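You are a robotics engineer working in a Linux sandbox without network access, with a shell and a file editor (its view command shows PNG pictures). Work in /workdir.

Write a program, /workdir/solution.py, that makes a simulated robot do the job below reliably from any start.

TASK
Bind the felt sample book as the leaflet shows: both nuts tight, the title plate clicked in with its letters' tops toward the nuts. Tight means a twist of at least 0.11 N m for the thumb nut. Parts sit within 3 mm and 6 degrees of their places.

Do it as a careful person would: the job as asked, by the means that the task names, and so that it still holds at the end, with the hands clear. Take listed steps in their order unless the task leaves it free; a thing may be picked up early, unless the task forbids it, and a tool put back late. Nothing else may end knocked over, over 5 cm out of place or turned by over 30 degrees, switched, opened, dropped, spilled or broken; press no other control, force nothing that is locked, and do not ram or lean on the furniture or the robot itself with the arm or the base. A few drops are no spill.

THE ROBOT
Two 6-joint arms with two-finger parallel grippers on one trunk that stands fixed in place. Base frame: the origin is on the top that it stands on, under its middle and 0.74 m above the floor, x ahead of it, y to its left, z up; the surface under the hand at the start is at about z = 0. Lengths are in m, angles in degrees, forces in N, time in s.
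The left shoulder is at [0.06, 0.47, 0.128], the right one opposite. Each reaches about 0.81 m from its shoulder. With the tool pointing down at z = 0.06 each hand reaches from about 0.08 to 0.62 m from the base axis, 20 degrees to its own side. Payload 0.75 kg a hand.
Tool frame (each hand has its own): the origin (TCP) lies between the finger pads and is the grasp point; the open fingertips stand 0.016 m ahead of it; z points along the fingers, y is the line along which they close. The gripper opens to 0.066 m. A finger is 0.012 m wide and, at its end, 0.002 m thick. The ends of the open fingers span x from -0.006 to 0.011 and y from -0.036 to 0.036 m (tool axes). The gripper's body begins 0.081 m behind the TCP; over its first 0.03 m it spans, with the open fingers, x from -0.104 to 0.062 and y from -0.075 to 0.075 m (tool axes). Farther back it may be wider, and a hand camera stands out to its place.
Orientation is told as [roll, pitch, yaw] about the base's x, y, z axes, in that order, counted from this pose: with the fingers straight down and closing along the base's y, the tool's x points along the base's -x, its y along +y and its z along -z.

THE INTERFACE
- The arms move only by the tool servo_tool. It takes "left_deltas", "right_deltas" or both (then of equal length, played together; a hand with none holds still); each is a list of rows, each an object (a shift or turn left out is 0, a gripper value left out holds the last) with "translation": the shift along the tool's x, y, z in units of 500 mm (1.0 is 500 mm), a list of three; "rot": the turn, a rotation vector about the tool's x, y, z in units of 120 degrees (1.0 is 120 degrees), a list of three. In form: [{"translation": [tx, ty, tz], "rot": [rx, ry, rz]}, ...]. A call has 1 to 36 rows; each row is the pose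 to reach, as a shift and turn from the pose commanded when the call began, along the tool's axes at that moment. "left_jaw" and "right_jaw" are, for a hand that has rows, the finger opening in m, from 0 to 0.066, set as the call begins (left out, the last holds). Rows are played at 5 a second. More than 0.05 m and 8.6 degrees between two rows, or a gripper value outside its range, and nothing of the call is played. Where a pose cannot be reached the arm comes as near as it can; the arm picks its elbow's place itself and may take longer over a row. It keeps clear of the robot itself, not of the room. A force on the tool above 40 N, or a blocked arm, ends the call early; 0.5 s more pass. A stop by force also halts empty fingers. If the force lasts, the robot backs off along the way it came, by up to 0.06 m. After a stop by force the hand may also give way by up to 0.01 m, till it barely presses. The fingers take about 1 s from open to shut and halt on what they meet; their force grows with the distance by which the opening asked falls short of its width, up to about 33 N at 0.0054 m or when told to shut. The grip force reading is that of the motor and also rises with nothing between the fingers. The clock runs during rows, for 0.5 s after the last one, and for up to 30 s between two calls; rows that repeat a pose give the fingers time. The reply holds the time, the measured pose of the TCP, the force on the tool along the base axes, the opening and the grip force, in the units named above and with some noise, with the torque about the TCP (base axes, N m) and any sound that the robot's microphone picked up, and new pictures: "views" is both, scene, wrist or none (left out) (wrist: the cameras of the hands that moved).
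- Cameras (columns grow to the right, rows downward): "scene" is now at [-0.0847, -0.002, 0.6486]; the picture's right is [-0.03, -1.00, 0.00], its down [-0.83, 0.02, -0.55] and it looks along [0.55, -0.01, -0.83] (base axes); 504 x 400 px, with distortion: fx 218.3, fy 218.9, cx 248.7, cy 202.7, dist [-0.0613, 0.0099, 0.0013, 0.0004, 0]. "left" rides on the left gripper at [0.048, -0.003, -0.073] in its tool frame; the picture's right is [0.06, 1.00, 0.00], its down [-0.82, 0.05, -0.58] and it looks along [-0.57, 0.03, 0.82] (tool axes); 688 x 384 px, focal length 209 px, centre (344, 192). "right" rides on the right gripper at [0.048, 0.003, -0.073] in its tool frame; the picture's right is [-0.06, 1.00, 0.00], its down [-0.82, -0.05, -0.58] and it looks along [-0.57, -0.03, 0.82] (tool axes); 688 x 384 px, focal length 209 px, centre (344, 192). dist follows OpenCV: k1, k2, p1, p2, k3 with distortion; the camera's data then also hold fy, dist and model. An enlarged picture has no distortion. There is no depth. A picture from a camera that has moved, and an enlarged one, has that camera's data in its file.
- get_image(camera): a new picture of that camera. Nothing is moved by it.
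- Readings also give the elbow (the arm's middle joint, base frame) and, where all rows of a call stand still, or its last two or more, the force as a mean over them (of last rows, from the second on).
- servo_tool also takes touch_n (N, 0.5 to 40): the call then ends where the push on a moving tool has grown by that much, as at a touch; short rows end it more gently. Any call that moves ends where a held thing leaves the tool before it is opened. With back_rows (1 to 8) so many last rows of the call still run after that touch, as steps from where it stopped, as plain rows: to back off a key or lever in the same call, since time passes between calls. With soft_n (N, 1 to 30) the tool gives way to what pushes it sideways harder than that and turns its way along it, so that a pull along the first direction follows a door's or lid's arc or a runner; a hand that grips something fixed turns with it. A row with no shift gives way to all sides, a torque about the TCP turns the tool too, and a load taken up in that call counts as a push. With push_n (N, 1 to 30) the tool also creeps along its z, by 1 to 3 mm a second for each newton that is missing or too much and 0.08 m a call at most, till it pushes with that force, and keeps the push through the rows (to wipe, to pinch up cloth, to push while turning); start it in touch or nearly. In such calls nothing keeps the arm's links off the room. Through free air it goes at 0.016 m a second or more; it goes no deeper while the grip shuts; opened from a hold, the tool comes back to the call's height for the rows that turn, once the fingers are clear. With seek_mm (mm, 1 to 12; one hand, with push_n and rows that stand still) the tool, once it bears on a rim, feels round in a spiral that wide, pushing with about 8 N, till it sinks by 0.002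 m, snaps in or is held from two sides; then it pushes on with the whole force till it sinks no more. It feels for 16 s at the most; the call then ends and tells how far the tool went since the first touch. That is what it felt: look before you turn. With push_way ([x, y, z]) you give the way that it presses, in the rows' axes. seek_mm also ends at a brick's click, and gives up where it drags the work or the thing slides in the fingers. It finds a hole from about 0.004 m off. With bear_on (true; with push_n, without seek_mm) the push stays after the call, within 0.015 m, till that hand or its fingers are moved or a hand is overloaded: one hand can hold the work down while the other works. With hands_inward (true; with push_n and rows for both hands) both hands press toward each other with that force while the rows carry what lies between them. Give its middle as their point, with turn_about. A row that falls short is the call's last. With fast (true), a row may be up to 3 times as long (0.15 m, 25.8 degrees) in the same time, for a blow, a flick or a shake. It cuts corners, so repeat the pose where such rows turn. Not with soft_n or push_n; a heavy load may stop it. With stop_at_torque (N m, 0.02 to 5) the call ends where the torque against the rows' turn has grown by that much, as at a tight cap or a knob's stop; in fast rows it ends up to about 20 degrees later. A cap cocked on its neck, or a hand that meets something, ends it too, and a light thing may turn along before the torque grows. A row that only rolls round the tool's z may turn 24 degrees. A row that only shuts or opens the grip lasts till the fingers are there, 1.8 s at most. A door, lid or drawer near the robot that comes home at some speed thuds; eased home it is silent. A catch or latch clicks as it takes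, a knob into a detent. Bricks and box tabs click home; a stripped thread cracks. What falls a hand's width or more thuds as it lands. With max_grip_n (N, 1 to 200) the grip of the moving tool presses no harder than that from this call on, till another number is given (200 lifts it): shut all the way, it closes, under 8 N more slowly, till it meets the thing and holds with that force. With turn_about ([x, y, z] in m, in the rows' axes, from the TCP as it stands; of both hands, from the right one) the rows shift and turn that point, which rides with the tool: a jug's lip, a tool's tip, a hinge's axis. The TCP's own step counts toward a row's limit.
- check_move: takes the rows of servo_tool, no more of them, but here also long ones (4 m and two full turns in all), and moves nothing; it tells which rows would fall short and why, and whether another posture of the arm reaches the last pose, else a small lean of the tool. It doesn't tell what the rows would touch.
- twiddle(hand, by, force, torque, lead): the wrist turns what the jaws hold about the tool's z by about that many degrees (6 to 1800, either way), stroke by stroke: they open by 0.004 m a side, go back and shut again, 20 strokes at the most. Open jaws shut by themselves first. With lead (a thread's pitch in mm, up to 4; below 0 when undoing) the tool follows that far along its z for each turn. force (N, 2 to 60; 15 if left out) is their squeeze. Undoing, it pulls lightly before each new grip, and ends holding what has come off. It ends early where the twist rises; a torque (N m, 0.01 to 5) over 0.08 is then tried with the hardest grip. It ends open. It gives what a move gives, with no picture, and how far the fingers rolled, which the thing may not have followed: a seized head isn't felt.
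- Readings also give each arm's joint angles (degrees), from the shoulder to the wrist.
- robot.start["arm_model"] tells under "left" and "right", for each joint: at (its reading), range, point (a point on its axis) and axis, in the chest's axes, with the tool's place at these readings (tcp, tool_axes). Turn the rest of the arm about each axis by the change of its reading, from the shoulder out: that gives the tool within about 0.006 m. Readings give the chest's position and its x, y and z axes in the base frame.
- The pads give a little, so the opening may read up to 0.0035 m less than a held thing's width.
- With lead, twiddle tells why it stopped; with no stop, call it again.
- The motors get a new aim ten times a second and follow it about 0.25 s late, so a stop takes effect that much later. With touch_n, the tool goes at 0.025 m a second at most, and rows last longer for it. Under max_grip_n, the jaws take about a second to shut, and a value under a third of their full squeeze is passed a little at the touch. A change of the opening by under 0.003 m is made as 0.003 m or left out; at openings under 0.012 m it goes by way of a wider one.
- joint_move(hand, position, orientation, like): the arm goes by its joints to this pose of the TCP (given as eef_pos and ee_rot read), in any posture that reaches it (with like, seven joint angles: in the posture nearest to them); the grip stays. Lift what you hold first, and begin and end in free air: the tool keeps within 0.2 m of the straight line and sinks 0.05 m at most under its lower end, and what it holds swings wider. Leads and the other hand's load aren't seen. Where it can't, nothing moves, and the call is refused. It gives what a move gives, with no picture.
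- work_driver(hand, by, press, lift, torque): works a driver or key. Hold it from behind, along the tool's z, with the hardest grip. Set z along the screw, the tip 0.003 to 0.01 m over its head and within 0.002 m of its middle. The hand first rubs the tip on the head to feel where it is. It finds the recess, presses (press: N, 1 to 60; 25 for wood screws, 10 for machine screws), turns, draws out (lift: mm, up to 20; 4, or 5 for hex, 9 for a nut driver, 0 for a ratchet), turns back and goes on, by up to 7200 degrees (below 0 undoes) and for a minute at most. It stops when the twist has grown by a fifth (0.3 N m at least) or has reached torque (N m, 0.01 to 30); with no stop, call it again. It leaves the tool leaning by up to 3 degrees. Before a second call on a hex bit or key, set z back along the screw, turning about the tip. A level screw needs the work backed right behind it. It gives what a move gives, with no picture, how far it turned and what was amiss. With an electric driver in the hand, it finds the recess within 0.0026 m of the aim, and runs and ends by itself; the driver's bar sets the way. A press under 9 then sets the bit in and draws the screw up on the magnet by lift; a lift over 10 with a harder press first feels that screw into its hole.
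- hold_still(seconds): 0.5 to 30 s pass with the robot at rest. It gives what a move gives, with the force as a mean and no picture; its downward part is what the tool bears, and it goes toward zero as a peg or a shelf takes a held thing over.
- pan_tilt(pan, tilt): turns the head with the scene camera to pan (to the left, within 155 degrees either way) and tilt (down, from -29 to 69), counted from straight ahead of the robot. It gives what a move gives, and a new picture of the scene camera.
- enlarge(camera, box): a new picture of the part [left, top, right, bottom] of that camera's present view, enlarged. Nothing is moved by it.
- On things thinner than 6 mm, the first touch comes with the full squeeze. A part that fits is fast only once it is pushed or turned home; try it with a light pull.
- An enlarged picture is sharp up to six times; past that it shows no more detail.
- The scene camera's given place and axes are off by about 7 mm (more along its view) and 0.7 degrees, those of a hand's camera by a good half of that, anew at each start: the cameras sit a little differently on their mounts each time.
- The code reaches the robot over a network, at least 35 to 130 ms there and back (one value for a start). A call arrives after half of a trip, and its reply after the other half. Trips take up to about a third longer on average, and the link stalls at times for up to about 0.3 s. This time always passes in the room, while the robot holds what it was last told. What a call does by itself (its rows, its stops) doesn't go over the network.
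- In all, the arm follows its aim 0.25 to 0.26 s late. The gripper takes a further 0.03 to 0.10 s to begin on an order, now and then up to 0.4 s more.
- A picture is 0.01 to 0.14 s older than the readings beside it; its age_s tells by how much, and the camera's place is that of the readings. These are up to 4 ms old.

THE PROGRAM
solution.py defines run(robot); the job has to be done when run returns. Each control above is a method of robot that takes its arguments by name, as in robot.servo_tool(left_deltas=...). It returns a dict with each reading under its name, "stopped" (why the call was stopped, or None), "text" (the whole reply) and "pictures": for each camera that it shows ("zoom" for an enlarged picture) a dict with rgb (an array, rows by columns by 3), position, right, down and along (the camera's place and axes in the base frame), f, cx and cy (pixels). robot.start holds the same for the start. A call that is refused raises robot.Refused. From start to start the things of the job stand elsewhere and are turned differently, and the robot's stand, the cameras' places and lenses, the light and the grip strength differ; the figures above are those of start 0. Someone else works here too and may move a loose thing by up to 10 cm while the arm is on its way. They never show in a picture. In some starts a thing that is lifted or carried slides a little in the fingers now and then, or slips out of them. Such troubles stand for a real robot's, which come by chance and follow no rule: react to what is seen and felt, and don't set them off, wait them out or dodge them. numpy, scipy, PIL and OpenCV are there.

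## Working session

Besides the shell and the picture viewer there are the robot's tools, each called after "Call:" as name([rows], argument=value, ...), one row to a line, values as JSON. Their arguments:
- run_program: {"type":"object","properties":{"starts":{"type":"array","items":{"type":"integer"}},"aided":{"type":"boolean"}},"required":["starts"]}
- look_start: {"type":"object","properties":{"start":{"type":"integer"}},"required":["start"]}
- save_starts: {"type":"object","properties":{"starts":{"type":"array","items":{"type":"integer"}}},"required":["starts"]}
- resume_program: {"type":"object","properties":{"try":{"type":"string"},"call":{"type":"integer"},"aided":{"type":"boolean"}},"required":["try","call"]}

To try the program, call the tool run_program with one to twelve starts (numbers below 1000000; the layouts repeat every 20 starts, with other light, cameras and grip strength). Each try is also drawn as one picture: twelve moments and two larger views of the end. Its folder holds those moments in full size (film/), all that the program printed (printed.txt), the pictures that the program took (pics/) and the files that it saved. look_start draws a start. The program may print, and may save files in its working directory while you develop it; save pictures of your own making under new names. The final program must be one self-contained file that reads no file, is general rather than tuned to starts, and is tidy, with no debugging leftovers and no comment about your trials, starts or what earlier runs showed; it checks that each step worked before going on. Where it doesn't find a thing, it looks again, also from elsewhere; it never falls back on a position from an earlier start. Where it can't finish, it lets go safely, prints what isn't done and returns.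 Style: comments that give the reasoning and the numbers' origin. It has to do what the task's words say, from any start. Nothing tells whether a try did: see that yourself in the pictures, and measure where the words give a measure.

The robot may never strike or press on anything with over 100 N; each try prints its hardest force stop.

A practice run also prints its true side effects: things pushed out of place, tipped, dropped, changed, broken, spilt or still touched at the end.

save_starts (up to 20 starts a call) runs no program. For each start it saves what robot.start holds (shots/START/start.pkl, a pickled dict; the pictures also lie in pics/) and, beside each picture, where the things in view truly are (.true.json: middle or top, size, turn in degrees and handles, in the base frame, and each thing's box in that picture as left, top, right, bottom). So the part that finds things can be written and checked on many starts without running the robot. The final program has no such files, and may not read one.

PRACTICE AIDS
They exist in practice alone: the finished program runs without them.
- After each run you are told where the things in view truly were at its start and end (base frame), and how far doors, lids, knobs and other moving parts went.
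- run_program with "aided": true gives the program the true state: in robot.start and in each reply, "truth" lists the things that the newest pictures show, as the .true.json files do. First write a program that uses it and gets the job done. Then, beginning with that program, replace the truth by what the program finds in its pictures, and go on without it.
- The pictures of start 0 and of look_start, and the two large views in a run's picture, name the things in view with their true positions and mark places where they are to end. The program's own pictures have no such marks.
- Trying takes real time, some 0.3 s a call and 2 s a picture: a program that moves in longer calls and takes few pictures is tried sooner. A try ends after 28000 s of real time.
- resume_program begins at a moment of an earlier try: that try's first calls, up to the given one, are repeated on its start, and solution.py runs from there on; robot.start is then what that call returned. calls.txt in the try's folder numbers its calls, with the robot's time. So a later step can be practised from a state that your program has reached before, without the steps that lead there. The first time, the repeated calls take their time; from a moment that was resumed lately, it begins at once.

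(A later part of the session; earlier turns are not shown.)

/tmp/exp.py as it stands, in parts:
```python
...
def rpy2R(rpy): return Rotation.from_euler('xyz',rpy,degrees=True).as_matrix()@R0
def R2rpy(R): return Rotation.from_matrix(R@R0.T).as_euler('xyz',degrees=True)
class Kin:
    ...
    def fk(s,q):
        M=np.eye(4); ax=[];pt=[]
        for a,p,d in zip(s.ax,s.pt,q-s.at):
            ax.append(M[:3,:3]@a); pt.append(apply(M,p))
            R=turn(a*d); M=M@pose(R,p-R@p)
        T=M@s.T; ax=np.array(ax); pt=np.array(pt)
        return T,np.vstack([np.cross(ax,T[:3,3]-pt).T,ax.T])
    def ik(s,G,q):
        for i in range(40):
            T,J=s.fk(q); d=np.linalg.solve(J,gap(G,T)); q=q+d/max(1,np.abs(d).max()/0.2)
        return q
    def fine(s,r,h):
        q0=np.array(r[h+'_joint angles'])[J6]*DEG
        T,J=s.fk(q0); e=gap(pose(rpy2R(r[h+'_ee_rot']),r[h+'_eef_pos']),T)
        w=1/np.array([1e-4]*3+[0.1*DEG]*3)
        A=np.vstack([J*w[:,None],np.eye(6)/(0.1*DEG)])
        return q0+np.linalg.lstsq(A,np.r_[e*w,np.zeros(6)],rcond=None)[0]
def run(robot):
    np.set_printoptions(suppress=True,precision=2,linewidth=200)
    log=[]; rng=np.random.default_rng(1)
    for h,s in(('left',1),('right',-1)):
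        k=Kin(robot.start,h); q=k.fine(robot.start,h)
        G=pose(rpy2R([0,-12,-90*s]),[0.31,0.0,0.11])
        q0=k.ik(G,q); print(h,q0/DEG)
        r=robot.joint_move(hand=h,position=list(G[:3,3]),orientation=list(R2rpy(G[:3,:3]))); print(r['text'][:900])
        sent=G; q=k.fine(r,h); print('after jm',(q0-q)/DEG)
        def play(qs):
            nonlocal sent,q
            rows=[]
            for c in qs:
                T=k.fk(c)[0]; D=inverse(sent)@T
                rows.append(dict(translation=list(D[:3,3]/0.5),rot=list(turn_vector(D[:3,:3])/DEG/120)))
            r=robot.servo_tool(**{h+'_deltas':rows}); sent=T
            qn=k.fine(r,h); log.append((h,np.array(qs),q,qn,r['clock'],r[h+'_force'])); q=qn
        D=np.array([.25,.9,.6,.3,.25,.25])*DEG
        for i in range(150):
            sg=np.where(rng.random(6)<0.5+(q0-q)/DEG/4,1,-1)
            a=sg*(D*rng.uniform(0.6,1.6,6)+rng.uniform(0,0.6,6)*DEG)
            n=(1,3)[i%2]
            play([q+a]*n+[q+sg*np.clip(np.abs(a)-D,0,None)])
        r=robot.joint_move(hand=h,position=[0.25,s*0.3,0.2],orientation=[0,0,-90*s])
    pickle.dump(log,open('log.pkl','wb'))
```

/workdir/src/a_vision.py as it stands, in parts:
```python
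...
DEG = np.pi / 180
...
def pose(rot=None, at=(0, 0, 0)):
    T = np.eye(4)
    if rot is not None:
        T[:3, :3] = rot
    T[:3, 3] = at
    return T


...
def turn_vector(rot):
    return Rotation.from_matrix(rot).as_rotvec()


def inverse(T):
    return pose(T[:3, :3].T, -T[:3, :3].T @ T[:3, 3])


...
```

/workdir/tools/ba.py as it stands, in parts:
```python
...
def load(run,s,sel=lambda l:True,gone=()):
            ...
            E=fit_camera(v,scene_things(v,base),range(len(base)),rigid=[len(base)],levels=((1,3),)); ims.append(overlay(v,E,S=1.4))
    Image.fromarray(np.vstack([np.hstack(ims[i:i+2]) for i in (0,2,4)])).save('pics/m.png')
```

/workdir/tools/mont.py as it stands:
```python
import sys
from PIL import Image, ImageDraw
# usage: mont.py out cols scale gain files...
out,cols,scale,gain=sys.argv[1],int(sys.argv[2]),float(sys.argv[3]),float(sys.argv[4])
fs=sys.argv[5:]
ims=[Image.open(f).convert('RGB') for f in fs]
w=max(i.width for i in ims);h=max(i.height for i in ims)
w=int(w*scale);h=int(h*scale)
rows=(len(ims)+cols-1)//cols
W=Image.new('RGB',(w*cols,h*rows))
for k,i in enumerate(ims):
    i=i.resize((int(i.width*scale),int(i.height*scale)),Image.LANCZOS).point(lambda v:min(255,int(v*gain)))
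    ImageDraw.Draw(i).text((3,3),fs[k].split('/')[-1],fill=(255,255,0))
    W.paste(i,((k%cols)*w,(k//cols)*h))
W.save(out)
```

Call:
run_program(starts=[0])

```text
start 0: the program crashed; ended at 0 s after 1 calls; force stops 0; side effects: none; picture: runs/007_start0/film.png
truly, at the start (base frame, m): green sample leaf middle [0.275, 0.164, 0.022], turned -90.0 degrees; spacer strip middle [0.275, 0.325, 0.022], turned -90.0 degrees; blue sample leaf middle [0.455, -0.186, 0.022], turned -90.0 degrees; spacer strip middle [0.365, 0.325, 0.022], turned -90.0 degrees; red sample leaf middle [0.455, 0.164, 0.022], turned -90.0 degrees; spacer strip middle [0.455, 0.325, 0.022], turned -90.0 degrees; yellow sample leaf middle [0.275, -0.186, 0.022], turned -90.0 degrees; spacer strip middle [0.275, -0.345, 0.022], turned -90.0 degrees; pink sample leaf middle [0.365, 0.164, 0.022], turned -90.0 degrees; spacer strip middle [0.365, -0.345, 0.022], turned -90.0 degrees; front cover middle [0.365, -0.181, 0.023], turned -90.0 degrees; thumb nut middle [0.43, 0.059, 0.019], turned 75.0 degrees; thumb nut middle [0.388, 0.02, 0.019], turned -176.0 degrees; title plate middle [0.465, -0.01, 0.023], turned -90.0 degrees; back cover middle [0.305, -0.01, 0.033], turned -90.0 degrees; sample book kit board middle [0.365, -0.01, 0.01], turned -90.0 degrees
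truly, at the end (base frame, m): green sample leaf middle [0.275, 0.164, 0.022], turned -90.0 degrees; spacer strip middle [0.275, 0.325, 0.022], turned -90.0 degrees; blue sample leaf middle [0.455, -0.186, 0.022], turned -90.0 degrees; spacer strip middle [0.365, 0.325, 0.022], turned -90.0 degrees; red sample leaf middle [0.455, 0.164, 0.022], turned -90.0 degrees; spacer strip middle [0.455, 0.325, 0.022], turned -90.0 degrees; yellow sample leaf middle [0.275, -0.186, 0.022], turned -90.0 degrees; spacer strip middle [0.275, -0.345, 0.022], turned -90.0 degrees; pink sample leaf middle [0.365, 0.164, 0.022], turned -90.0 degrees; spacer strip middle [0.365, -0.345, 0.022], turned -90.0 degrees; front cover middle [0.365, -0.181, 0.023], turned -90.0 degrees; thumb nut middle [0.43, 0.059, 0.019], turned 75.0 degrees; thumb nut middle [0.388, 0.02, 0.019], turned -176.0 degrees; title plate middle [0.465, -0.01, 0.023], turned -90.0 degrees; back cover middle [0.305, -0.01, 0.033], turned -90.0 degrees; sample book kit board middle [0.365, -0.01, 0.01], turned -90.0 degrees
left [ 59.75  29.84  70.38   6.39  69.53 -31.99]
Traceback (most recent call last):
  File "solution.py", line 337, in run
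    r=robot.joint_move(hand=h,position=list(G[:3,3]),orientation=list(R2rpy(G[:3,:3]))); print(r['text'][:900])
Refused: it found no way there; nothing moved
```

```bash
cd /workdir; python - <<'E'
s=open('/tmp/exp.py').read()
s=s.replace("""    for h,s in(('left',1),('right',-1)):
        k=Kin(robot.start,h); q=k.fine(robot.start,h)
""","""    for h,s in(('left',1),('right',-1)):
        r0=robot.joint_move(hand=h,position=[0.25,s*0.3,0.2],orientation=[0,0,-90*s]); print(r0['text'][:300],r0['clock'])
    for h,s in(('left',1),('right',-1)):
        k=Kin(robot.start,h); q=k.fine(r0,h)
""")
open('/tmp/exp.py','w').write(s)
E
cat src/a_vision.py /tmp/exp.py > solution.py
```

```text
(no output)
```

Call:
run_program(starts=[0])

```text
start 0: the program ran to its end; ended at 357 s after 306 calls; force stops 0; side effects: none; picture: runs/008_start0/film.png
truly, at the start (base frame, m): green sample leaf middle [0.275, 0.164, 0.022], turned -90.0 degrees; spacer strip middle [0.275, 0.325, 0.022], turned -90.0 degrees; blue sample leaf middle [0.455, -0.186, 0.022], turned -90.0 degrees; spacer strip middle [0.365, 0.325, 0.022], turned -90.0 degrees; red sample leaf middle [0.455, 0.164, 0.022], turned -90.0 degrees; spacer strip middle [0.455, 0.325, 0.022], turned -90.0 degrees; yellow sample leaf middle [0.275, -0.186, 0.022], turned -90.0 degrees; spacer strip middle [0.275, -0.345, 0.022], turned -90.0 degrees; pink sample leaf middle [0.365, 0.164, 0.022], turned -90.0 degrees; spacer strip middle [0.365, -0.345, 0.022], turned -90.0 degrees; front cover middle [0.365, -0.181, 0.023], turned -90.0 degrees; thumb nut middle [0.43, 0.059, 0.019], turned 75.0 degrees; thumb nut middle [0.388, 0.02, 0.019], turned -176.0 degrees; title plate middle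 [0.465, -0.01, 0.023], turned -90.0 degrees; back cover middle [0.305, -0.01, 0.033], turned -90.0 degrees; sample book kit board middle [0.365, -0.01, 0.01], turned -90.0 degrees
truly, at the end (base frame, m): green sample leaf middle [0.275, 0.163, 0.022], turned -90.0 degrees; spacer strip middle [0.275, 0.325, 0.022], turned -90.0 degrees; blue sample leaf middle [0.455, -0.186, 0.022], turned -90.0 degrees; spacer strip middle [0.365, 0.325, 0.022], turned -90.0 degrees; red sample leaf middle [0.455, 0.164, 0.022], turned -90.0 degrees; spacer strip middle [0.455, 0.325, 0.022], turned -90.0 degrees; yellow sample leaf middle [0.275, -0.187, 0.022], turned -90.0 degrees; spacer strip middle [0.275, -0.345, 0.022], turned -90.0 degrees; pink sample leaf middle [0.365, 0.164, 0.022], turned -90.0 degrees; spacer strip middle [0.365, -0.345, 0.022], turned -90.0 degrees; front cover middle [0.365, -0.181, 0.023], turned -90.0 degrees; thumb nut middle [0.43, 0.059, 0.019], turned 75.0 degrees; thumb nut middle [0.388, 0.02, 0.019], turned -176.0 degrees; title plate middle [0.465, -0.01, 0.023], turned -90.0 degrees; back cover middle [0.304, -0.011, 0.033], turned -90.0 degrees; sample book kit board middle [0.365, -0.01, 0.01], turned -90.0 degrees
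clock: 2.0
left_eef_pos: [0.2498, 0.2985, 0.196]
left_ee_rot: [-1.0, 0.8, -90.1]
left_force: [4.2, -2.7, 1.8]
left_torque: [0.05, 0.11, 0.01]
left_opening: 0.0661
left_gripper_force: 0.1
left_joint angles: [42.0, -18.2, 0.0, 115.1, 0.1, 84.4, -48.2]
left_elbow: [0.032, 0.495, 0.4319]
right_eef_pos:  2.0
clock: 4.0
left_eef_pos: [0.2496, 0.2987, 0.1956]
left_ee_rot: [-1.0, 0.8, -90.1]
left_force: [3.3, -3.6, 1.8]
left_torque: [0.06, 0.07, 0.01]
left_opening: 0.0661
left_gripper_force: 0.0
left_joint angles: [42.0, -18.3, 0.0, 115.2, 0.1, 84.4, -48.2]
left_elbow: [0.032, 0.495, 0.4319]
right_eef_pos: 4.0
left [ 59.75  29.84  70.38   6.39  69.53 -31.99]
clock: 5.7
left_eef_pos: [0.3081, 0.0054, 0.1014]
left_ee_rot: [-0.7, -10.5, -89.9]
left_force: [-3.8, 6.9, -0.8]
left_torque: [0.14, 0.02, -0.01]
left_opening: 0.0661
left_gripper_force: 0.1
left_joint angles: [59.7, 30.1, 0.0, 71.3, 6.2, 69.9, -32.1]
left_elbow: [0.162, 0.2958, 0.3581]
right_eef_pos: [0.2494, -0.2995, 0.1951]
right_ee_rot: [0.8, 0.6, 89.8]
right_force: [2.8, 3.5, 1.4]
right_torque: [-0.07, 0.1, 0.01]
right_opening: 0.0661
right_gripper_force: 0.1
right_joint angles: [42.0, -18.6, 0.0, 115.6, 0.0, 84.0, -47.9]
right_elbow: [0.0311, -0.496, 0.4311]
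chest position: [0.0001, 0.0001, 0.128]
chest axes: [[1.0, 0.0, 0.0], [0.0, 1.0, 0.0], [0.0, 0.0, 1.0]]
head pan, tilt: [-1.5, 56.5]
after jm [ 0.06 -0.31 -0.96  0.17 -0.38  0.07]
right [ 59.75  29.83  70.4    6.4   69.52 -32.01]
clock: 181.5
left_eef_pos: [0.2502, 0.2989, 0.1957]
left_ee_rot: [-0.8, 0.4, -90.0]
left_force: [3.8, -3.0, 0.7]
left_torque: [-0.13, -0.08, 0.04]
left_opening: 0.0661
left_gripper_force: 0.0
left_joint angles: [41.8, -18.5, 0.0, 115.4, 0.2, 84.0, -48.2]
left_elbow: [0.0311, 0.4961, 0.4311]
right_eef_pos: [0.3082, -0.0046, 0.1019]
right_ee_rot: [0.4, -10.4, 90.4]
right_force: [-3.3, -7.0, -0.6]
right_torque: [-0.16, 0.05, 0.0]
right_opening: 0.0661
right_gripper_force: 0.2
right_joint angles: [59.8, 30.2, 0.0, 71.1, 6.0, 70.0, -32.2]
right_elbow: [0.162, -0.2951, 0.3568]
chest position: [0.0001, 0.0001, 0.128]
chest axes: [[1.0, 0.0, 0.0], [0.0, 1.0, 0.0], [0.0, 0.0, 1.0]]
head pan, tilt: [-1.5, 56.5]
after jm [-0.06 -0.4  -0.69  0.43 -0.48  0.24]
```

```bash
cd /workdir; cat > tools/t6.py <<'E'
import pickle,numpy as np,sys
import matplotlib; matplotlib.use('Agg')
import matplotlib.pyplot as plt
L=pickle.load(open(sys.argv[1],'rb')); D=np.pi/180
fig,ax=plt.subplots(2,6,figsize=(22,9))
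for r,h in enumerate(('left','right')):
  for j in range(6):
    for n,c in((2,'b'),(4,'r')):
        l=[x for x in L if x[0]==h and len(x[1])==n]
        ax[r,j].plot([(x[1][0,j]-x[2][j])/D for x in l],[(x[3][j]-x[2][j])/D for x in l],c+'.')
    ax[r,j].grid()
plt.tight_layout(); plt.savefig('pics/m.png',dpi=75)
print([x[4] for x in L[:5]])
E
python tools/t6.py runs/008_start0/log.pkl
```

```text
Traceback (most recent call last):
  File "/workdir/tools/t6.py", line 2, in <module>
    import matplotlib; matplotlib.use('Agg')
    ^^^^^^^^^^^^^^^^^
ModuleNotFoundError: No module named 'matplotlib'
```

```bash
cd /workdir; cat > tools/plot.py <<'E'
import cv2,numpy as np
def plot(series,w=420,h=360,title='',xl=None,yl=None):
    im=np.full((h,w,3),255,'u1')
    X=np.concatenate([np.asarray(s[0],float) for s in series]);Y=np.concatenate([np.asarray(s[1],float) for s in series])
    xl=xl or (X.min(),X.max()); yl=yl or (Y.min(),Y.max())
    P=lambda x,y:(int(35+(x-xl[0])/(xl[1]-xl[0]+1e-12)*(w-45)),int(h-20-(y-yl[0])/(yl[1]-yl[0]+1e-12)*(h-35)))
    def ticks(l):
        s=10**np.floor(np.log10((l[1]-l[0]+1e-9)/4)); s*= [1,2,5,10][np.searchsorted([1.5,3.5,7.5],(l[1]-l[0])/6/s)]
        return np.arange(np.ceil(l[0]/s)*s,l[1],s)
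    for t in ticks(xl): cv2.line(im,P(t,yl[0]),P(t,yl[1]),(220,220,220)); cv2.putText(im,'%g'%round(t,4),(P(t,0)[0]-10,h-5),0,0.35,(0,0,0))
    for t in ticks(yl): cv2.line(im,P(xl[0],t),P(xl[1],t),(220,220,220)); cv2.putText(im,'%g'%round(t,4),(2,P(0,t)[1]),0,0.35,(0,0,0))
    cols=[(255,0,0),(0,0,255),(0,160,0),(200,0,200),(0,160,160),(0,0,0)]
    for s,c in zip(series,cols*3):
        for x,y in zip(s[0],s[1]): cv2.circle(im,P(x,y),2,c,-1)
    cv2.putText(im,title,(40,12),0,0.45,(0,0,0))
    return im
def sheet(ims,cols,out='pics/m.png'):
    while len(ims)%cols: ims.append(np.zeros_like(ims[0]))
    cv2.imwrite(out,np.vstack([np.hstack(ims[i:i+cols]) for i in range(0,len(ims),cols)]))
E
cat > tools/t6.py <<'E'
import pickle,numpy as np,sys
from plot import *
L=pickle.load(open(sys.argv[1],'rb')); D=np.pi/180
ims=[]
for j in range(6):
    S=[]
    for h in('left','right'):
      for n in(2,4):
        l=[x for x in L if x[0]==h and len(x[1])==n]
        S.append(([(x[1][0,j]-x[2][j])/D for x in l],[(x[3][j]-x[2][j])/D for x in l]))
    ims.append(plot(S,title='j%d blue L1 red L3 green R1 mag R3'%j,w=520,h=420))
sheet(ims,3)
print([x[4] for x in L[:5]])
E
python tools/t6.py runs/008_start0/log.pkl
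```

```text
[6.7, 8.0, 9.0, 10.3, 11.2]
```

View /workdir/pics/m.png

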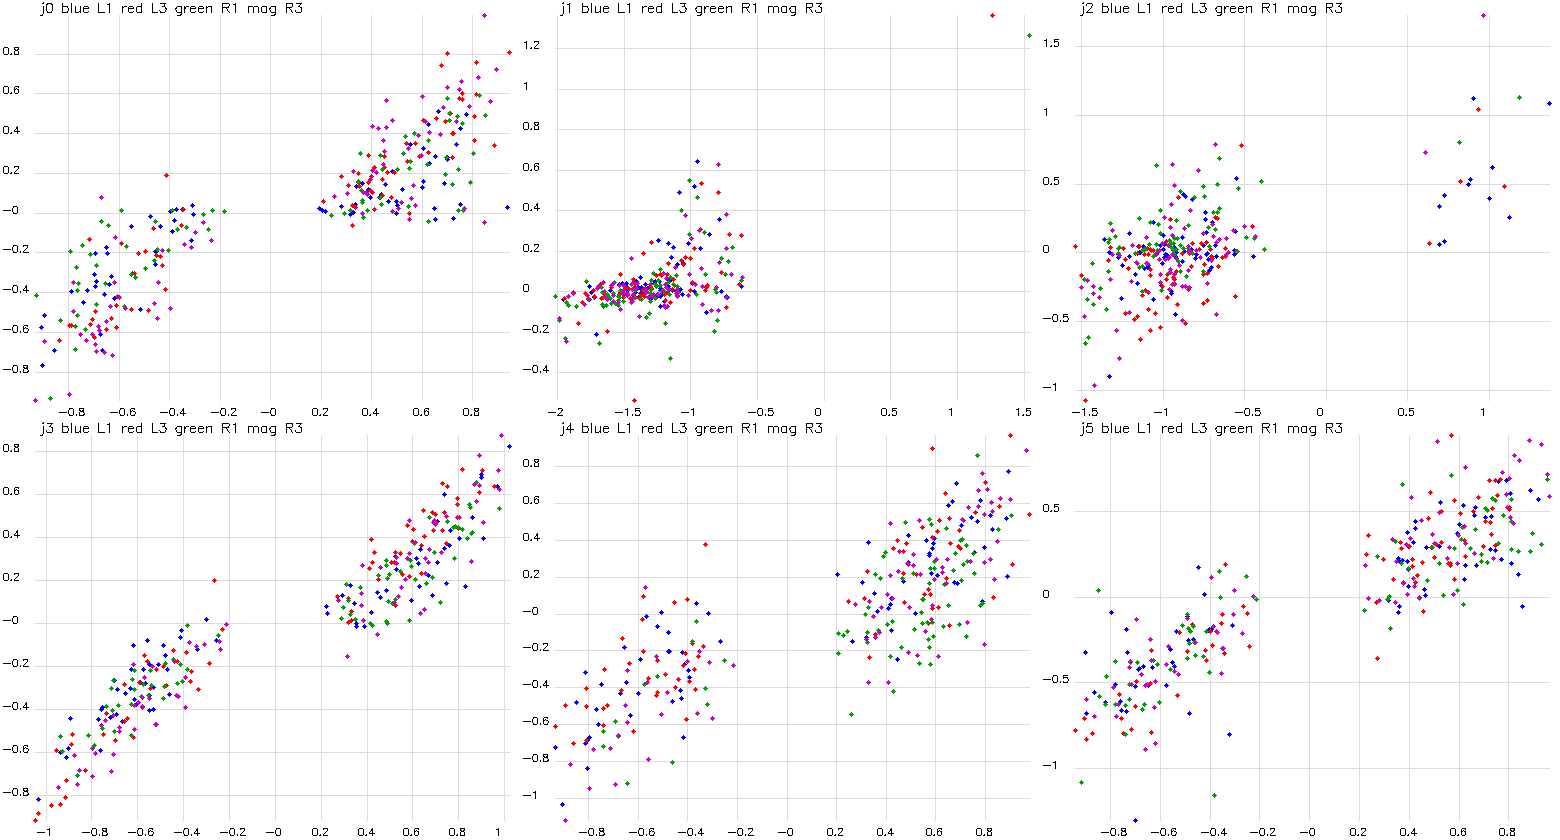

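```bash
cd /workdir; cat > tools/t7.py <<'E'
import pickle,numpy as np,sys
from plot import *
L=pickle.load(open(sys.argv[1],'rb')); D=np.pi/180
np.set_printoptions(suppress=True,precision=2,linewidth=220)
l=[x for x in L if x[0]=='left']
for x in l[:40]: print(len(x[1]),'pulse',(x[1][0]-x[2])/D,'moved',(x[3]-x[2])/D,'q',x[3]/D)
ims=[]
for j in range(6):
    S=[]
    for sg in(1,-1):
        ll=[(i,x) for i,x in enumerate(L) if (x[1][0,j]-x[2][j])*sg>0]
        S.append(([i for i,x in ll],[(x[1][0,j]-x[3][j])/D for i,x in ll]))
    ims.append(plot(S,title='j%d pulse - q after'%j,w=520,h=420))
sheet(ims,3)
E
python tools/t7.py runs/008_start0/log.pkl
```

```text
2 pulse [ 0.55 -1.38  0.87 -0.46  0.42  0.53] moved [ 0.35  0.07  0.5  -0.33  0.09  0.55] q [ 60.04  30.22  71.83   5.89  69.99 -31.51]
4 pulse [ 0.7   1.26 -1.06  0.73 -0.56 -0.94] moved [ 0.81  1.37  0.02  0.43 -0.35 -0.78] q [ 60.84  31.59  71.85   6.32  69.64 -32.29]
2 pulse [ 0.39 -1.27 -1.27  0.81 -0.39 -0.82] moved [ 0.12  0.05 -0.04  0.4  -0.34 -0.61] q [ 60.96  31.64  71.82   6.72  69.3  -32.9 ]
4 pulse [ 0.35 -0.93 -1.23 -0.97 -0.45  0.51] moved [ 0.2   0.31 -0.44 -0.84 -0.4   0.31] q [ 61.16  31.95  71.38   5.88  68.9  -32.59]
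2 pulse [-0.86 -1.37 -1.25  0.35 -0.57 -0.39] moved [-0.69  0.01 -0.09  0.   -0.01 -0.19] q [ 60.47  31.96  71.29   5.88  68.89 -32.79]
4 pulse [-0.7  -1.49 -1.07  0.6   0.64  0.38] moved [-0.62  0.02 -0.57  0.44  0.65  0.09] q [ 59.85  31.98  70.72   6.32  69.54 -32.7 ]
2 pulse [-0.68 -1.16  1.02  0.53  0.59 -0.48] moved [-0.61  0.01  0.62  0.31  0.35 -0.68] q [ 59.23  32.    71.34   6.63  69.89 -33.38]
4 pulse [ 0.81 -1.54 -0.88  0.7   0.43  0.46] moved [ 0.49 -0.02 -0.    0.47  0.36 -0.09] q [ 59.72  31.98  71.33   7.1   70.25 -33.47]
2 pulse [ 0.5  -1.14 -0.68 -0.94 -0.42  0.92] moved [ 0.04  0.01  0.05 -0.6  -0.27  0.57] q [ 59.76  31.99  71.39   6.5   69.98 -32.9 ]
4 pulse [-0.43 -1.73 -0.83  0.58 -0.89 -0.42] moved [-0.26  0.01 -0.1   0.22 -0.5  -0.37] q [ 59.5   31.99  71.28   6.72  69.48 -33.27]
2 pulse [-0.62 -1.23  0.89 -0.63  0.57  0.59] moved [-0.43  0.01  0.53 -0.3   0.33  0.37] q [ 59.07  32.01  71.82   6.42  69.81 -32.9 ]
4 pulse [ 0.41 -1.78 -1.05  0.73 -0.66  0.58] moved [ 0.02 -0.02 -0.44  0.65 -0.13  0.1 ] q [ 59.09  31.99  71.37   7.07  69.68 -32.8 ]
2 pulse [ 0.22 -1.1  -0.56 -0.72  0.49 -0.76] moved [ 0.01  0.13 -0.01 -0.43  0.43 -0.66] q [ 59.09  32.12  71.36   6.64  70.1  -33.46]
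4 pulse [-0.35 -0.92 -0.86 -0.75 -0.58  0.24] moved [-0.06  0.54 -0.52 -0.52 -0.2   0.36] q [ 59.03  32.66  70.85   6.12  69.9  -33.1 ]
2 pulse [ 0.7  -0.95  0.69  1.02  0.68  0.36] moved [ 0.27  0.65  0.34  0.82  0.71 -0.09] q [ 59.3   33.31  71.19   6.94  70.61 -33.19]
4 pulse [ 0.76 -1.47 -0.45 -0.7  -0.74  0.72] moved [ 0.6   0.02  0.19 -0.54 -0.6   0.68] q [ 59.91  33.32  71.38   6.4   70.01 -32.51]
2 pulse [-0.48 -1.72  0.9   0.71  0.42 -0.54] moved [-0.02 -0.03  1.12  0.28 -0.09 -0.2 ] q [ 59.89  33.29  72.5    6.69  69.92 -32.71]
4 pulse [-0.34 -0.8  -0.73  0.55  0.9   0.3 ] moved [ 0.02  0.49 -0.34  0.33  0.97  0.22] q [ 59.91  33.78  72.16   7.02  70.89 -32.49]
2 pulse [ 0.67 -1.13 -1.33  0.76  0.33  0.73] moved [ 0.51  0.22 -0.9   0.37  0.39  0.47] q [ 60.42  34.    71.26   7.38  71.28 -32.02]
4 pulse [ 0.31 -1.53 -0.75 -0.83 -0.58 -0.25] moved [ 0.14  0.08 -0.37 -0.68  0.1  -0.1 ] q [ 60.56  34.09  70.89   6.7   71.37 -32.12]
2 pulse [-0.31 -1.15 -0.95 -0.63 -0.32 -0.9 ] moved [-0.14  0.17 -0.28 -0.21  0.   -0.68] q [ 60.43  34.25  70.6    6.49  71.38 -32.79]
4 pulse [-0.49 -1.35  0.82 -0.96 -0.46 -0.36] moved [-0.49  0.19  0.52 -0.59  0.06 -0.16] q [ 59.94  34.45  71.13   5.9   71.44 -32.95]
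2 pulse [-0.55 -1.    1.37  0.35 -0.6  -0.31] moved [-0.31  0.16  1.08  0.1  -0.43 -0.16] q [ 59.63  34.61  72.21   6.    71.01 -33.11]
4 pulse [ 0.48 -1.17 -0.93 -0.49 -0.39  0.53] moved [ 0.08  0.14 -0.23 -0.2  -0.37  0.32] q [ 59.71  34.75  71.98   5.8   70.65 -32.8 ]
2 pulse [ 0.61 -1.23 -0.7   0.9  -0.81  0.32] moved [ 0.16  0.01  0.22  0.69 -0.84 -0.02] q [ 59.87  34.75  72.2    6.5   69.81 -32.82]
4 pulse [ 0.46 -1.95 -0.52 -0.66  0.91  0.71] moved [ 0.2  -0.03  0.79 -0.28  0.27  0.44] q [ 60.07  34.72  72.99   6.22  70.08 -32.38]
2 pulse [-0.91 -1.61 -1.06  0.22 -0.42 -0.73] moved [-0.57  0.01  0.22  0.08 -0.67 -0.33] q [ 59.5   34.73  73.21   6.3   69.41 -32.7 ]
4 pulse [ 0.68 -1.45 -1.08 -0.47  0.47 -0.63] moved [ 0.74 -0.03 -0.16 -0.29  0.34 -0.31] q [ 60.24  34.69  73.05   6.01  69.75 -33.01]
2 pulse [ 0.78 -1.27 -1.03 -0.57  0.61  0.81] moved [ 0.5   0.04  0.   -0.28  0.21  0.6 ] q [ 60.73  34.73  73.05   5.74  69.96 -32.41]
4 pulse [ 0.45 -1.72 -1.14  0.96 -0.36  0.68] moved [ 0.28 -0.02 -0.63  0.64 -0.23  0.58] q [ 61.02  34.71  72.42   6.37  69.73 -31.83]
2 pulse [-0.45 -1.49 -0.68 -0.59 -0.59 -0.47] moved [-0.19  0.02 -0.03 -0.27 -0.24 -0.25] q [ 60.83  34.74  72.39   6.1   69.48 -32.08]
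4 pulse [ 0.54 -1.18 -0.91  0.65  0.83 -0.34] moved [ 0.26 -0.    0.4   0.53  0.09 -0.33] q [ 61.09  34.73  72.79   6.63  69.57 -32.41]
2 pulse [-0.9  -1.53 -1.33  0.71 -0.63  0.47] moved [-0.77 -0.    0.    0.47 -0.55  0.01] q [ 60.32  34.73  72.79   7.1   69.02 -32.4 ]
4 pulse [-0.42 -0.62 -1.21  0.69  0.54  0.73] moved [-0.39  0.28 -0.12  0.52  0.47  0.51] q [ 59.93  35.01  72.68   7.62  69.49 -31.88]
2 pulse [-0.63 -1.11 -0.99 -0.48  0.52  0.7 ] moved [-0.32  0.    0.06 -0.15  0.    0.46] q [ 59.61  35.01  72.74   7.47  69.49 -31.42]
4 pulse [ 0.49 -1.17 -0.77 -0.56 -0.42 -0.71] moved [ 0.2  -0.01  0.07 -0.17 -0.28 -0.77] q [ 59.82  35.    72.81   7.3   69.22 -32.19]
2 pulse [-0.64 -1.76 -1.06 -0.53  0.82  0.67] moved [-0.36  0.02 -0.34 -0.4   0.54  0.52] q [ 59.46  35.03  72.47   6.9   69.75 -31.67]
4 pulse [ 0.44 -1.51 -1.08  0.9   0.57 -0.75] moved [ 0.17 -0.03  0.02  0.71  0.13 -0.8 ] q [ 59.63  35.    72.49   7.61  69.88 -32.46]
2 pulse [ 0.47 -1.4  -0.99 -1.04 -0.76  0.42] moved [ 0.06  0.02 -0.03 -0.82 -0.6   0.32] q [ 59.69  35.02  72.46   6.79  69.29 -32.15]
4 pulse [ 0.41 -1.06 -0.94  0.32  0.86 -0.76] moved [ 0.23  0.14 -0.18  0.01  0.58 -0.57] q [ 59.92  35.15  72.28   6.8   69.87 -32.71]
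```

View /workdir/pics/m.png

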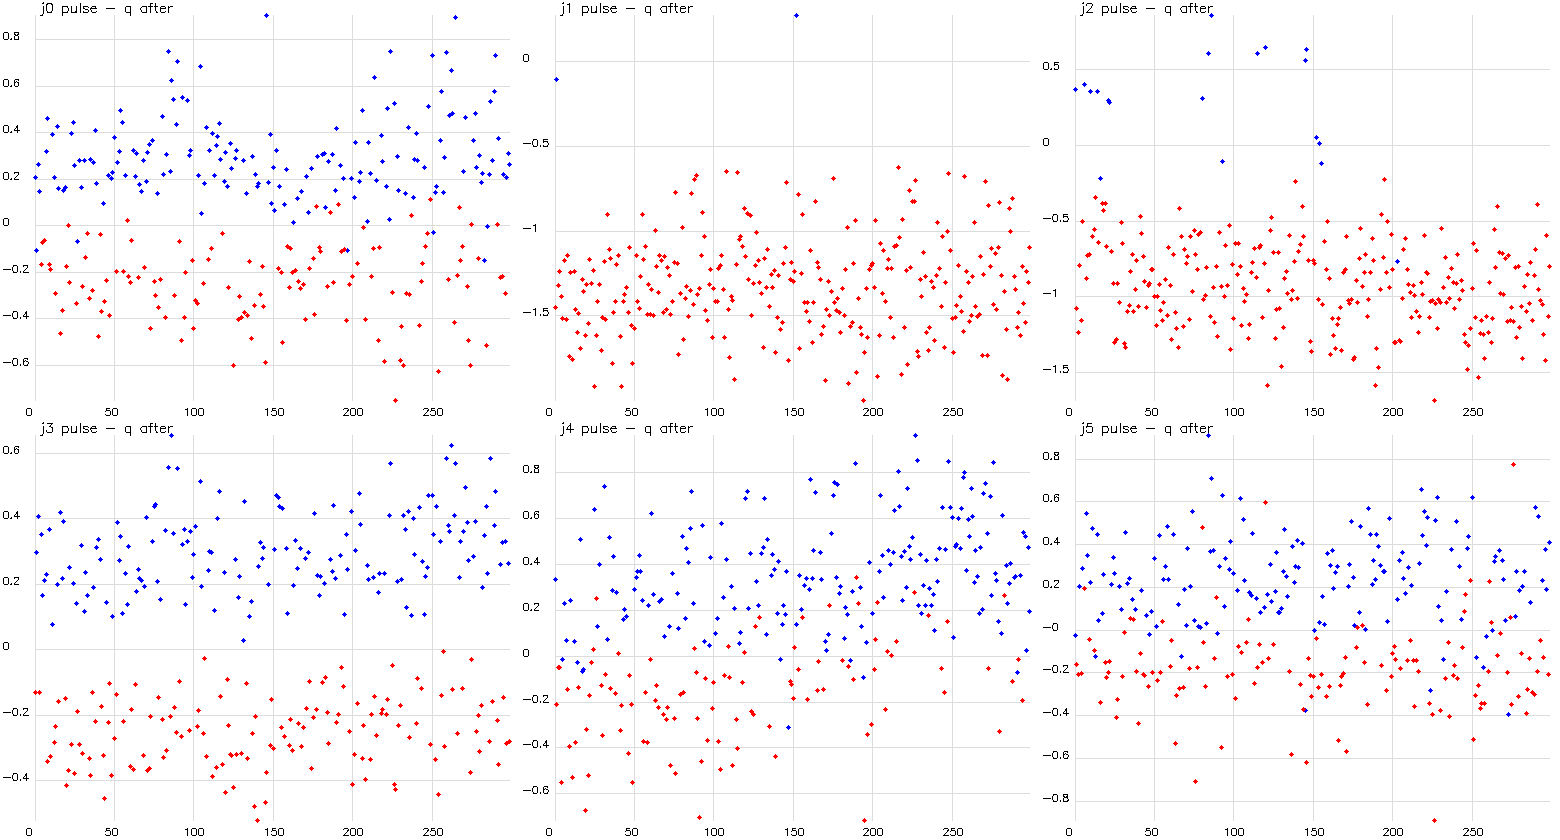

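```bash
cd /workdir; python - <<'E'
s=open('/tmp/exp.py').read()
i=s.index("def run(robot)")
open('/tmp/head.py','w').write(s[:i])
open('/tmp/exp.py','w').write('''
def run(robot):
    np.set_printoptions(suppress=True,precision=2,linewidth=200)
    log=[]; rng=np.random.default_rng(1)
    for h,s in(('left',1),('right',-1)):
        r0=robot.joint_move(hand=h,position=[0.25,s*0.3,0.2],orientation=[0,0,-90*s])
    h,s='left',1
    k=Kin(robot.start,h); q=k.fine(r0,h)
    G=pose(rpy2R([0,-12,-90*s]),[0.31,0.0,0.14])
    q0=k.ik(G,q)
    r=robot.joint_move(hand=h,position=list(G[:3,3]),orientation=list(R2rpy(G[:3,:3])))
    sent=G; q=k.fine(r,h)
    def play(qs,tag):
        nonlocal sent,q
        rows=[]
        for c in qs:
            T=k.fk(c)[0]; D=inverse(sent)@T
            rows.append(dict(translation=list(D[:3,3]/0.5),rot=list(turn_vector(D[:3,:3])/DEG/120)))
        r=robot.servo_tool(**{h+'_deltas':rows}); sent=T
        qn=k.fine(r,h); log.append((tag,np.array(qs)-q0,q-q0,qn-q0,r['clock'],r[h+'_force'])); q=qn
    for j in (5,4,3,0,2,1):
        e=np.eye(6)[j]*DEG*(1 if j not in(1,2) else 2)
        for a in np.r_[np.arange(0,1.2,0.05),np.arange(1.2,-1.2,-0.05),np.arange(-1.2,0.01,0.05)]:
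            play([q0+a*e],('ramp',j))
        for i in range(12):
            play([q0+(1 if i%2 else -1)*e]*2,('sq',j))
        play([q0],('x',j))
    pickle.dump(log,open('log.pkl','wb'))
''')
E
cat src/a_vision.py /tmp/head.py /tmp/exp.py > solution.py
cat > tools/t8.py <<'E'
import pickle,numpy as np,sys
from plot import *
L=pickle.load(open(sys.argv[1],'rb')); D=np.pi/180
np.set_printoptions(suppress=True,precision=2,linewidth=220)
ims=[]
for j in range(6):
    l=[x for x in L if x[0]==('ramp',j)]
    ims.append(plot([([x[1][-1,j]/D for x in l],[x[3][k]/D-(l[0][3][k]/D if k!=j else 0) for x in l]) for k in [j]+[k for k in range(6) if k!=j]][::-1],title='j%d'%j,w=520,h=420))
    l=[x for x in L if x[0]==('sq',j)]
    print(j,np.array([x[3][j]/D for x in l]), 'others sd',np.std([x[3]/D for x in l[2:]],0))
sheet(ims,3)
E
```

```text
(no output)
```

Call:
run_program(starts=[0])

```text
start 0: the program ran to its end; ended at 512 s after 663 calls; force stops 0; side effects: none; picture: runs/009_start0/film.png
truly, at the start (base frame, m): green sample leaf middle [0.275, 0.164, 0.022], turned -90.0 degrees; spacer strip middle [0.275, 0.325, 0.022], turned -90.0 degrees; blue sample leaf middle [0.455, -0.186, 0.022], turned -90.0 degrees; spacer strip middle [0.365, 0.325, 0.022], turned -90.0 degrees; red sample leaf middle [0.455, 0.164, 0.022], turned -90.0 degrees; spacer strip middle [0.455, 0.325, 0.022], turned -90.0 degrees; yellow sample leaf middle [0.275, -0.186, 0.022], turned -90.0 degrees; spacer strip middle [0.275, -0.345, 0.022], turned -90.0 degrees; pink sample leaf middle [0.365, 0.164, 0.022], turned -90.0 degrees; spacer strip middle [0.365, -0.345, 0.022], turned -90.0 degrees; front cover middle [0.365, -0.181, 0.023], turned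 -90.0 degrees; thumb nut middle [0.43, 0.059, 0.019], turned 75.0 degrees; thumb nut middle [0.388, 0.02, 0.019], turned -176.0 degrees; title plate middle [0.465, -0.01, 0.023], turned -90.0 degrees; back cover middle [0.305, -0.01, 0.033], turned -90.0 degrees; sample book kit board middle [0.365, -0.01, 0.01], turned -90.0 degrees
truly, at the end (base frame, m): green sample leaf middle [0.275, 0.164, 0.022], turned -90.0 degrees; spacer strip middle [0.275, 0.325, 0.022], turned -90.0 degrees; blue sample leaf middle [0.455, -0.186, 0.022], turned -90.0 degrees; spacer strip middle [0.365, 0.325, 0.022], turned -90.0 degrees; red sample leaf middle [0.455, 0.164, 0.022], turned -90.0 degrees; spacer strip middle [0.455, 0.325, 0.022], turned -90.0 degrees; yellow sample leaf middle [0.275, -0.186, 0.022], turned -90.0 degrees; spacer strip middle [0.275, -0.345, 0.022], turned -90.0 degrees; pink sample leaf middle [0.365, 0.164, 0.022], turned -90.0 degrees; spacer strip middle [0.365, -0.345, 0.022], turned -90.0 degrees; front cover middle [0.365, -0.181, 0.023], turned -90.0 degrees; thumb nut middle [0.43, 0.059, 0.019], turned 75.0 degrees; thumb nut middle [0.388, 0.02, 0.019], turned -176.0 degrees; title plate middle [0.465, -0.01, 0.023], turned -90.0 degrees; back cover middle [0.305, -0.01, 0.033], turned -90.0 degrees; sample book kit board middle [0.365, -0.01, 0.01], turned -90.0 degrees
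```

```bash
cd /workdir; python tools/t8.py runs/009_start0/log.pkl
```

```text
0 [-0.96  0.81 -1.06  0.7  -1.12  0.47 -1.23  0.56 -0.99  1.02 -0.63  0.74] others sd [0.87 0.02 0.05 0.14 0.05 0.22]
1 [-0.05  2.41  0.04  1.98 -0.17  1.93 -0.49  2.08 -0.06  2.2  -0.05  2.42] others sd [0.02 1.15 0.28 0.05 0.24 0.08]
2 [-0.78  2.84 -0.35  2.32 -1.5   2.11 -0.92  1.5  -1.67  1.6  -1.46  1.76] others sd [0.02 0.01 1.57 0.06 0.35 0.09]
3 [-1.13  0.6  -0.79  0.91 -0.9   0.87 -0.92  0.79 -0.89  0.76 -1.    1.02] others sd [0.01 0.01 0.14 0.89 0.18 0.07]
4 [-0.38  0.88 -0.68  0.59 -0.79  0.54 -0.82  0.43 -1.02  1.11 -1.09  0.73] others sd [0.01 0.02 0.08 0.02 0.8  0.06]
5 [-0.4   0.8  -0.63  0.71 -0.88  0.61 -0.93  0.86 -1.18  0.88 -0.51  0.77] others sd [0.01 0.01 0.05 0.05 0.14 0.81]
```

View /workdir/pics/m.png

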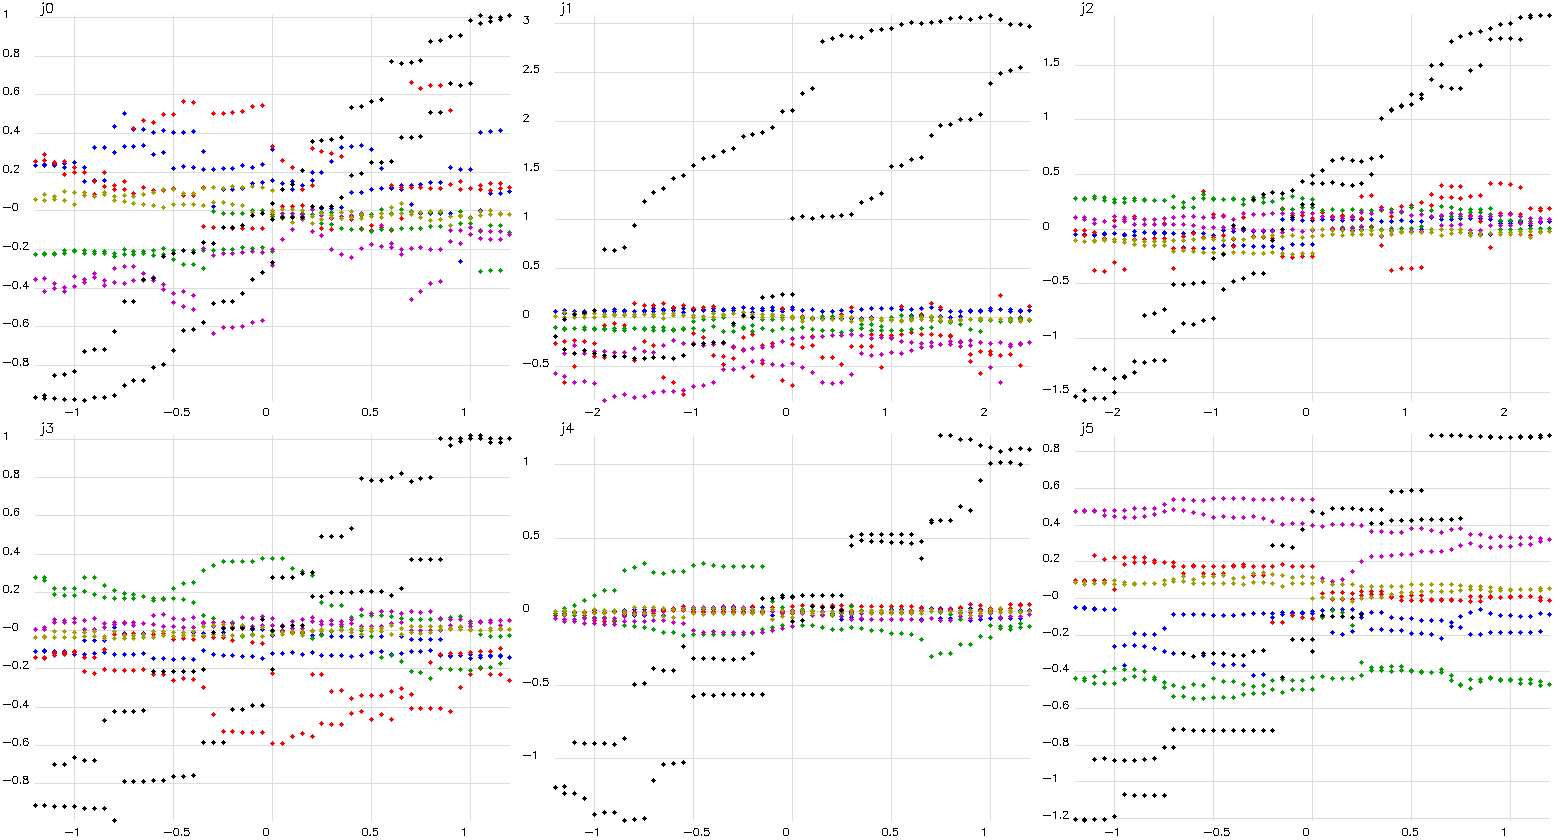

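```bash
cd /workdir; cat > tools/t9.py <<'E'
import pickle,numpy as np,sys
from plot import *
L=pickle.load(open(sys.argv[1],'rb')); D=np.pi/180
ims=[]
for j in range(6):
    ims.append(plot([([x[4] for x in L],[(x[3][j]-x[1][-1,j])/D for x in L]),([x[4] for x in L],[x[1][-1,j]/D/5 for x in L])],title='j%d q-cmd (blue) cmd/5 (red)'%j,w=1600,h=190))
sheet(ims,1)
E
python tools/t9.py runs/009_start0/log.pkl
```

```text
(no output)
```

View /workdir/pics/m.png

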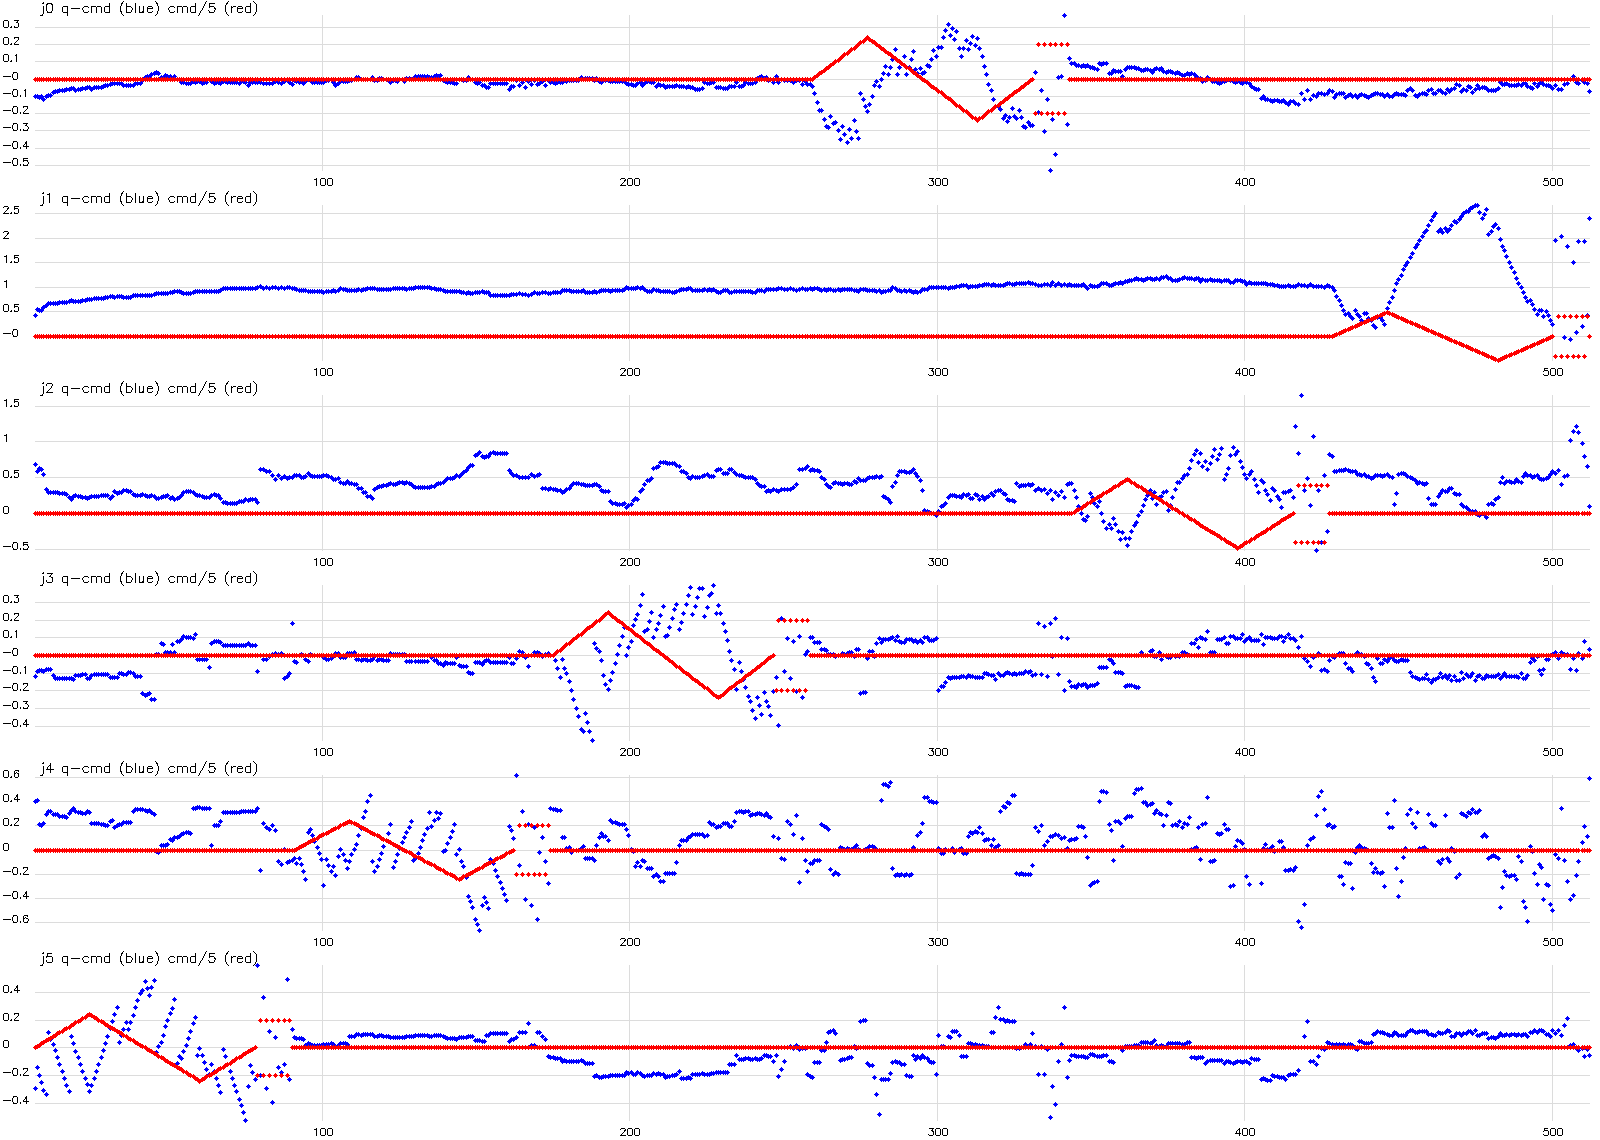

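```bash
cd /workdir; ls runs/006_start0/pics/*zoom.png; python tools/mont.py pics/m.png 2 1.1 2.2 $(ls runs/006_start0/pics/*zoom.png | sed -n '1p;2p;3p;4p;5p;7p')
```

```text
runs/006_start0/pics/003_zoom.png
runs/006_start0/pics/006_zoom.png
runs/006_start0/pics/008_zoom.png
runs/006_start0/pics/010_zoom.png
runs/006_start0/pics/015_zoom.png
runs/006_start0/pics/018_zoom.png
runs/006_start0/pics/020_zoom.png
runs/006_start0/pics/022_zoom.png
```

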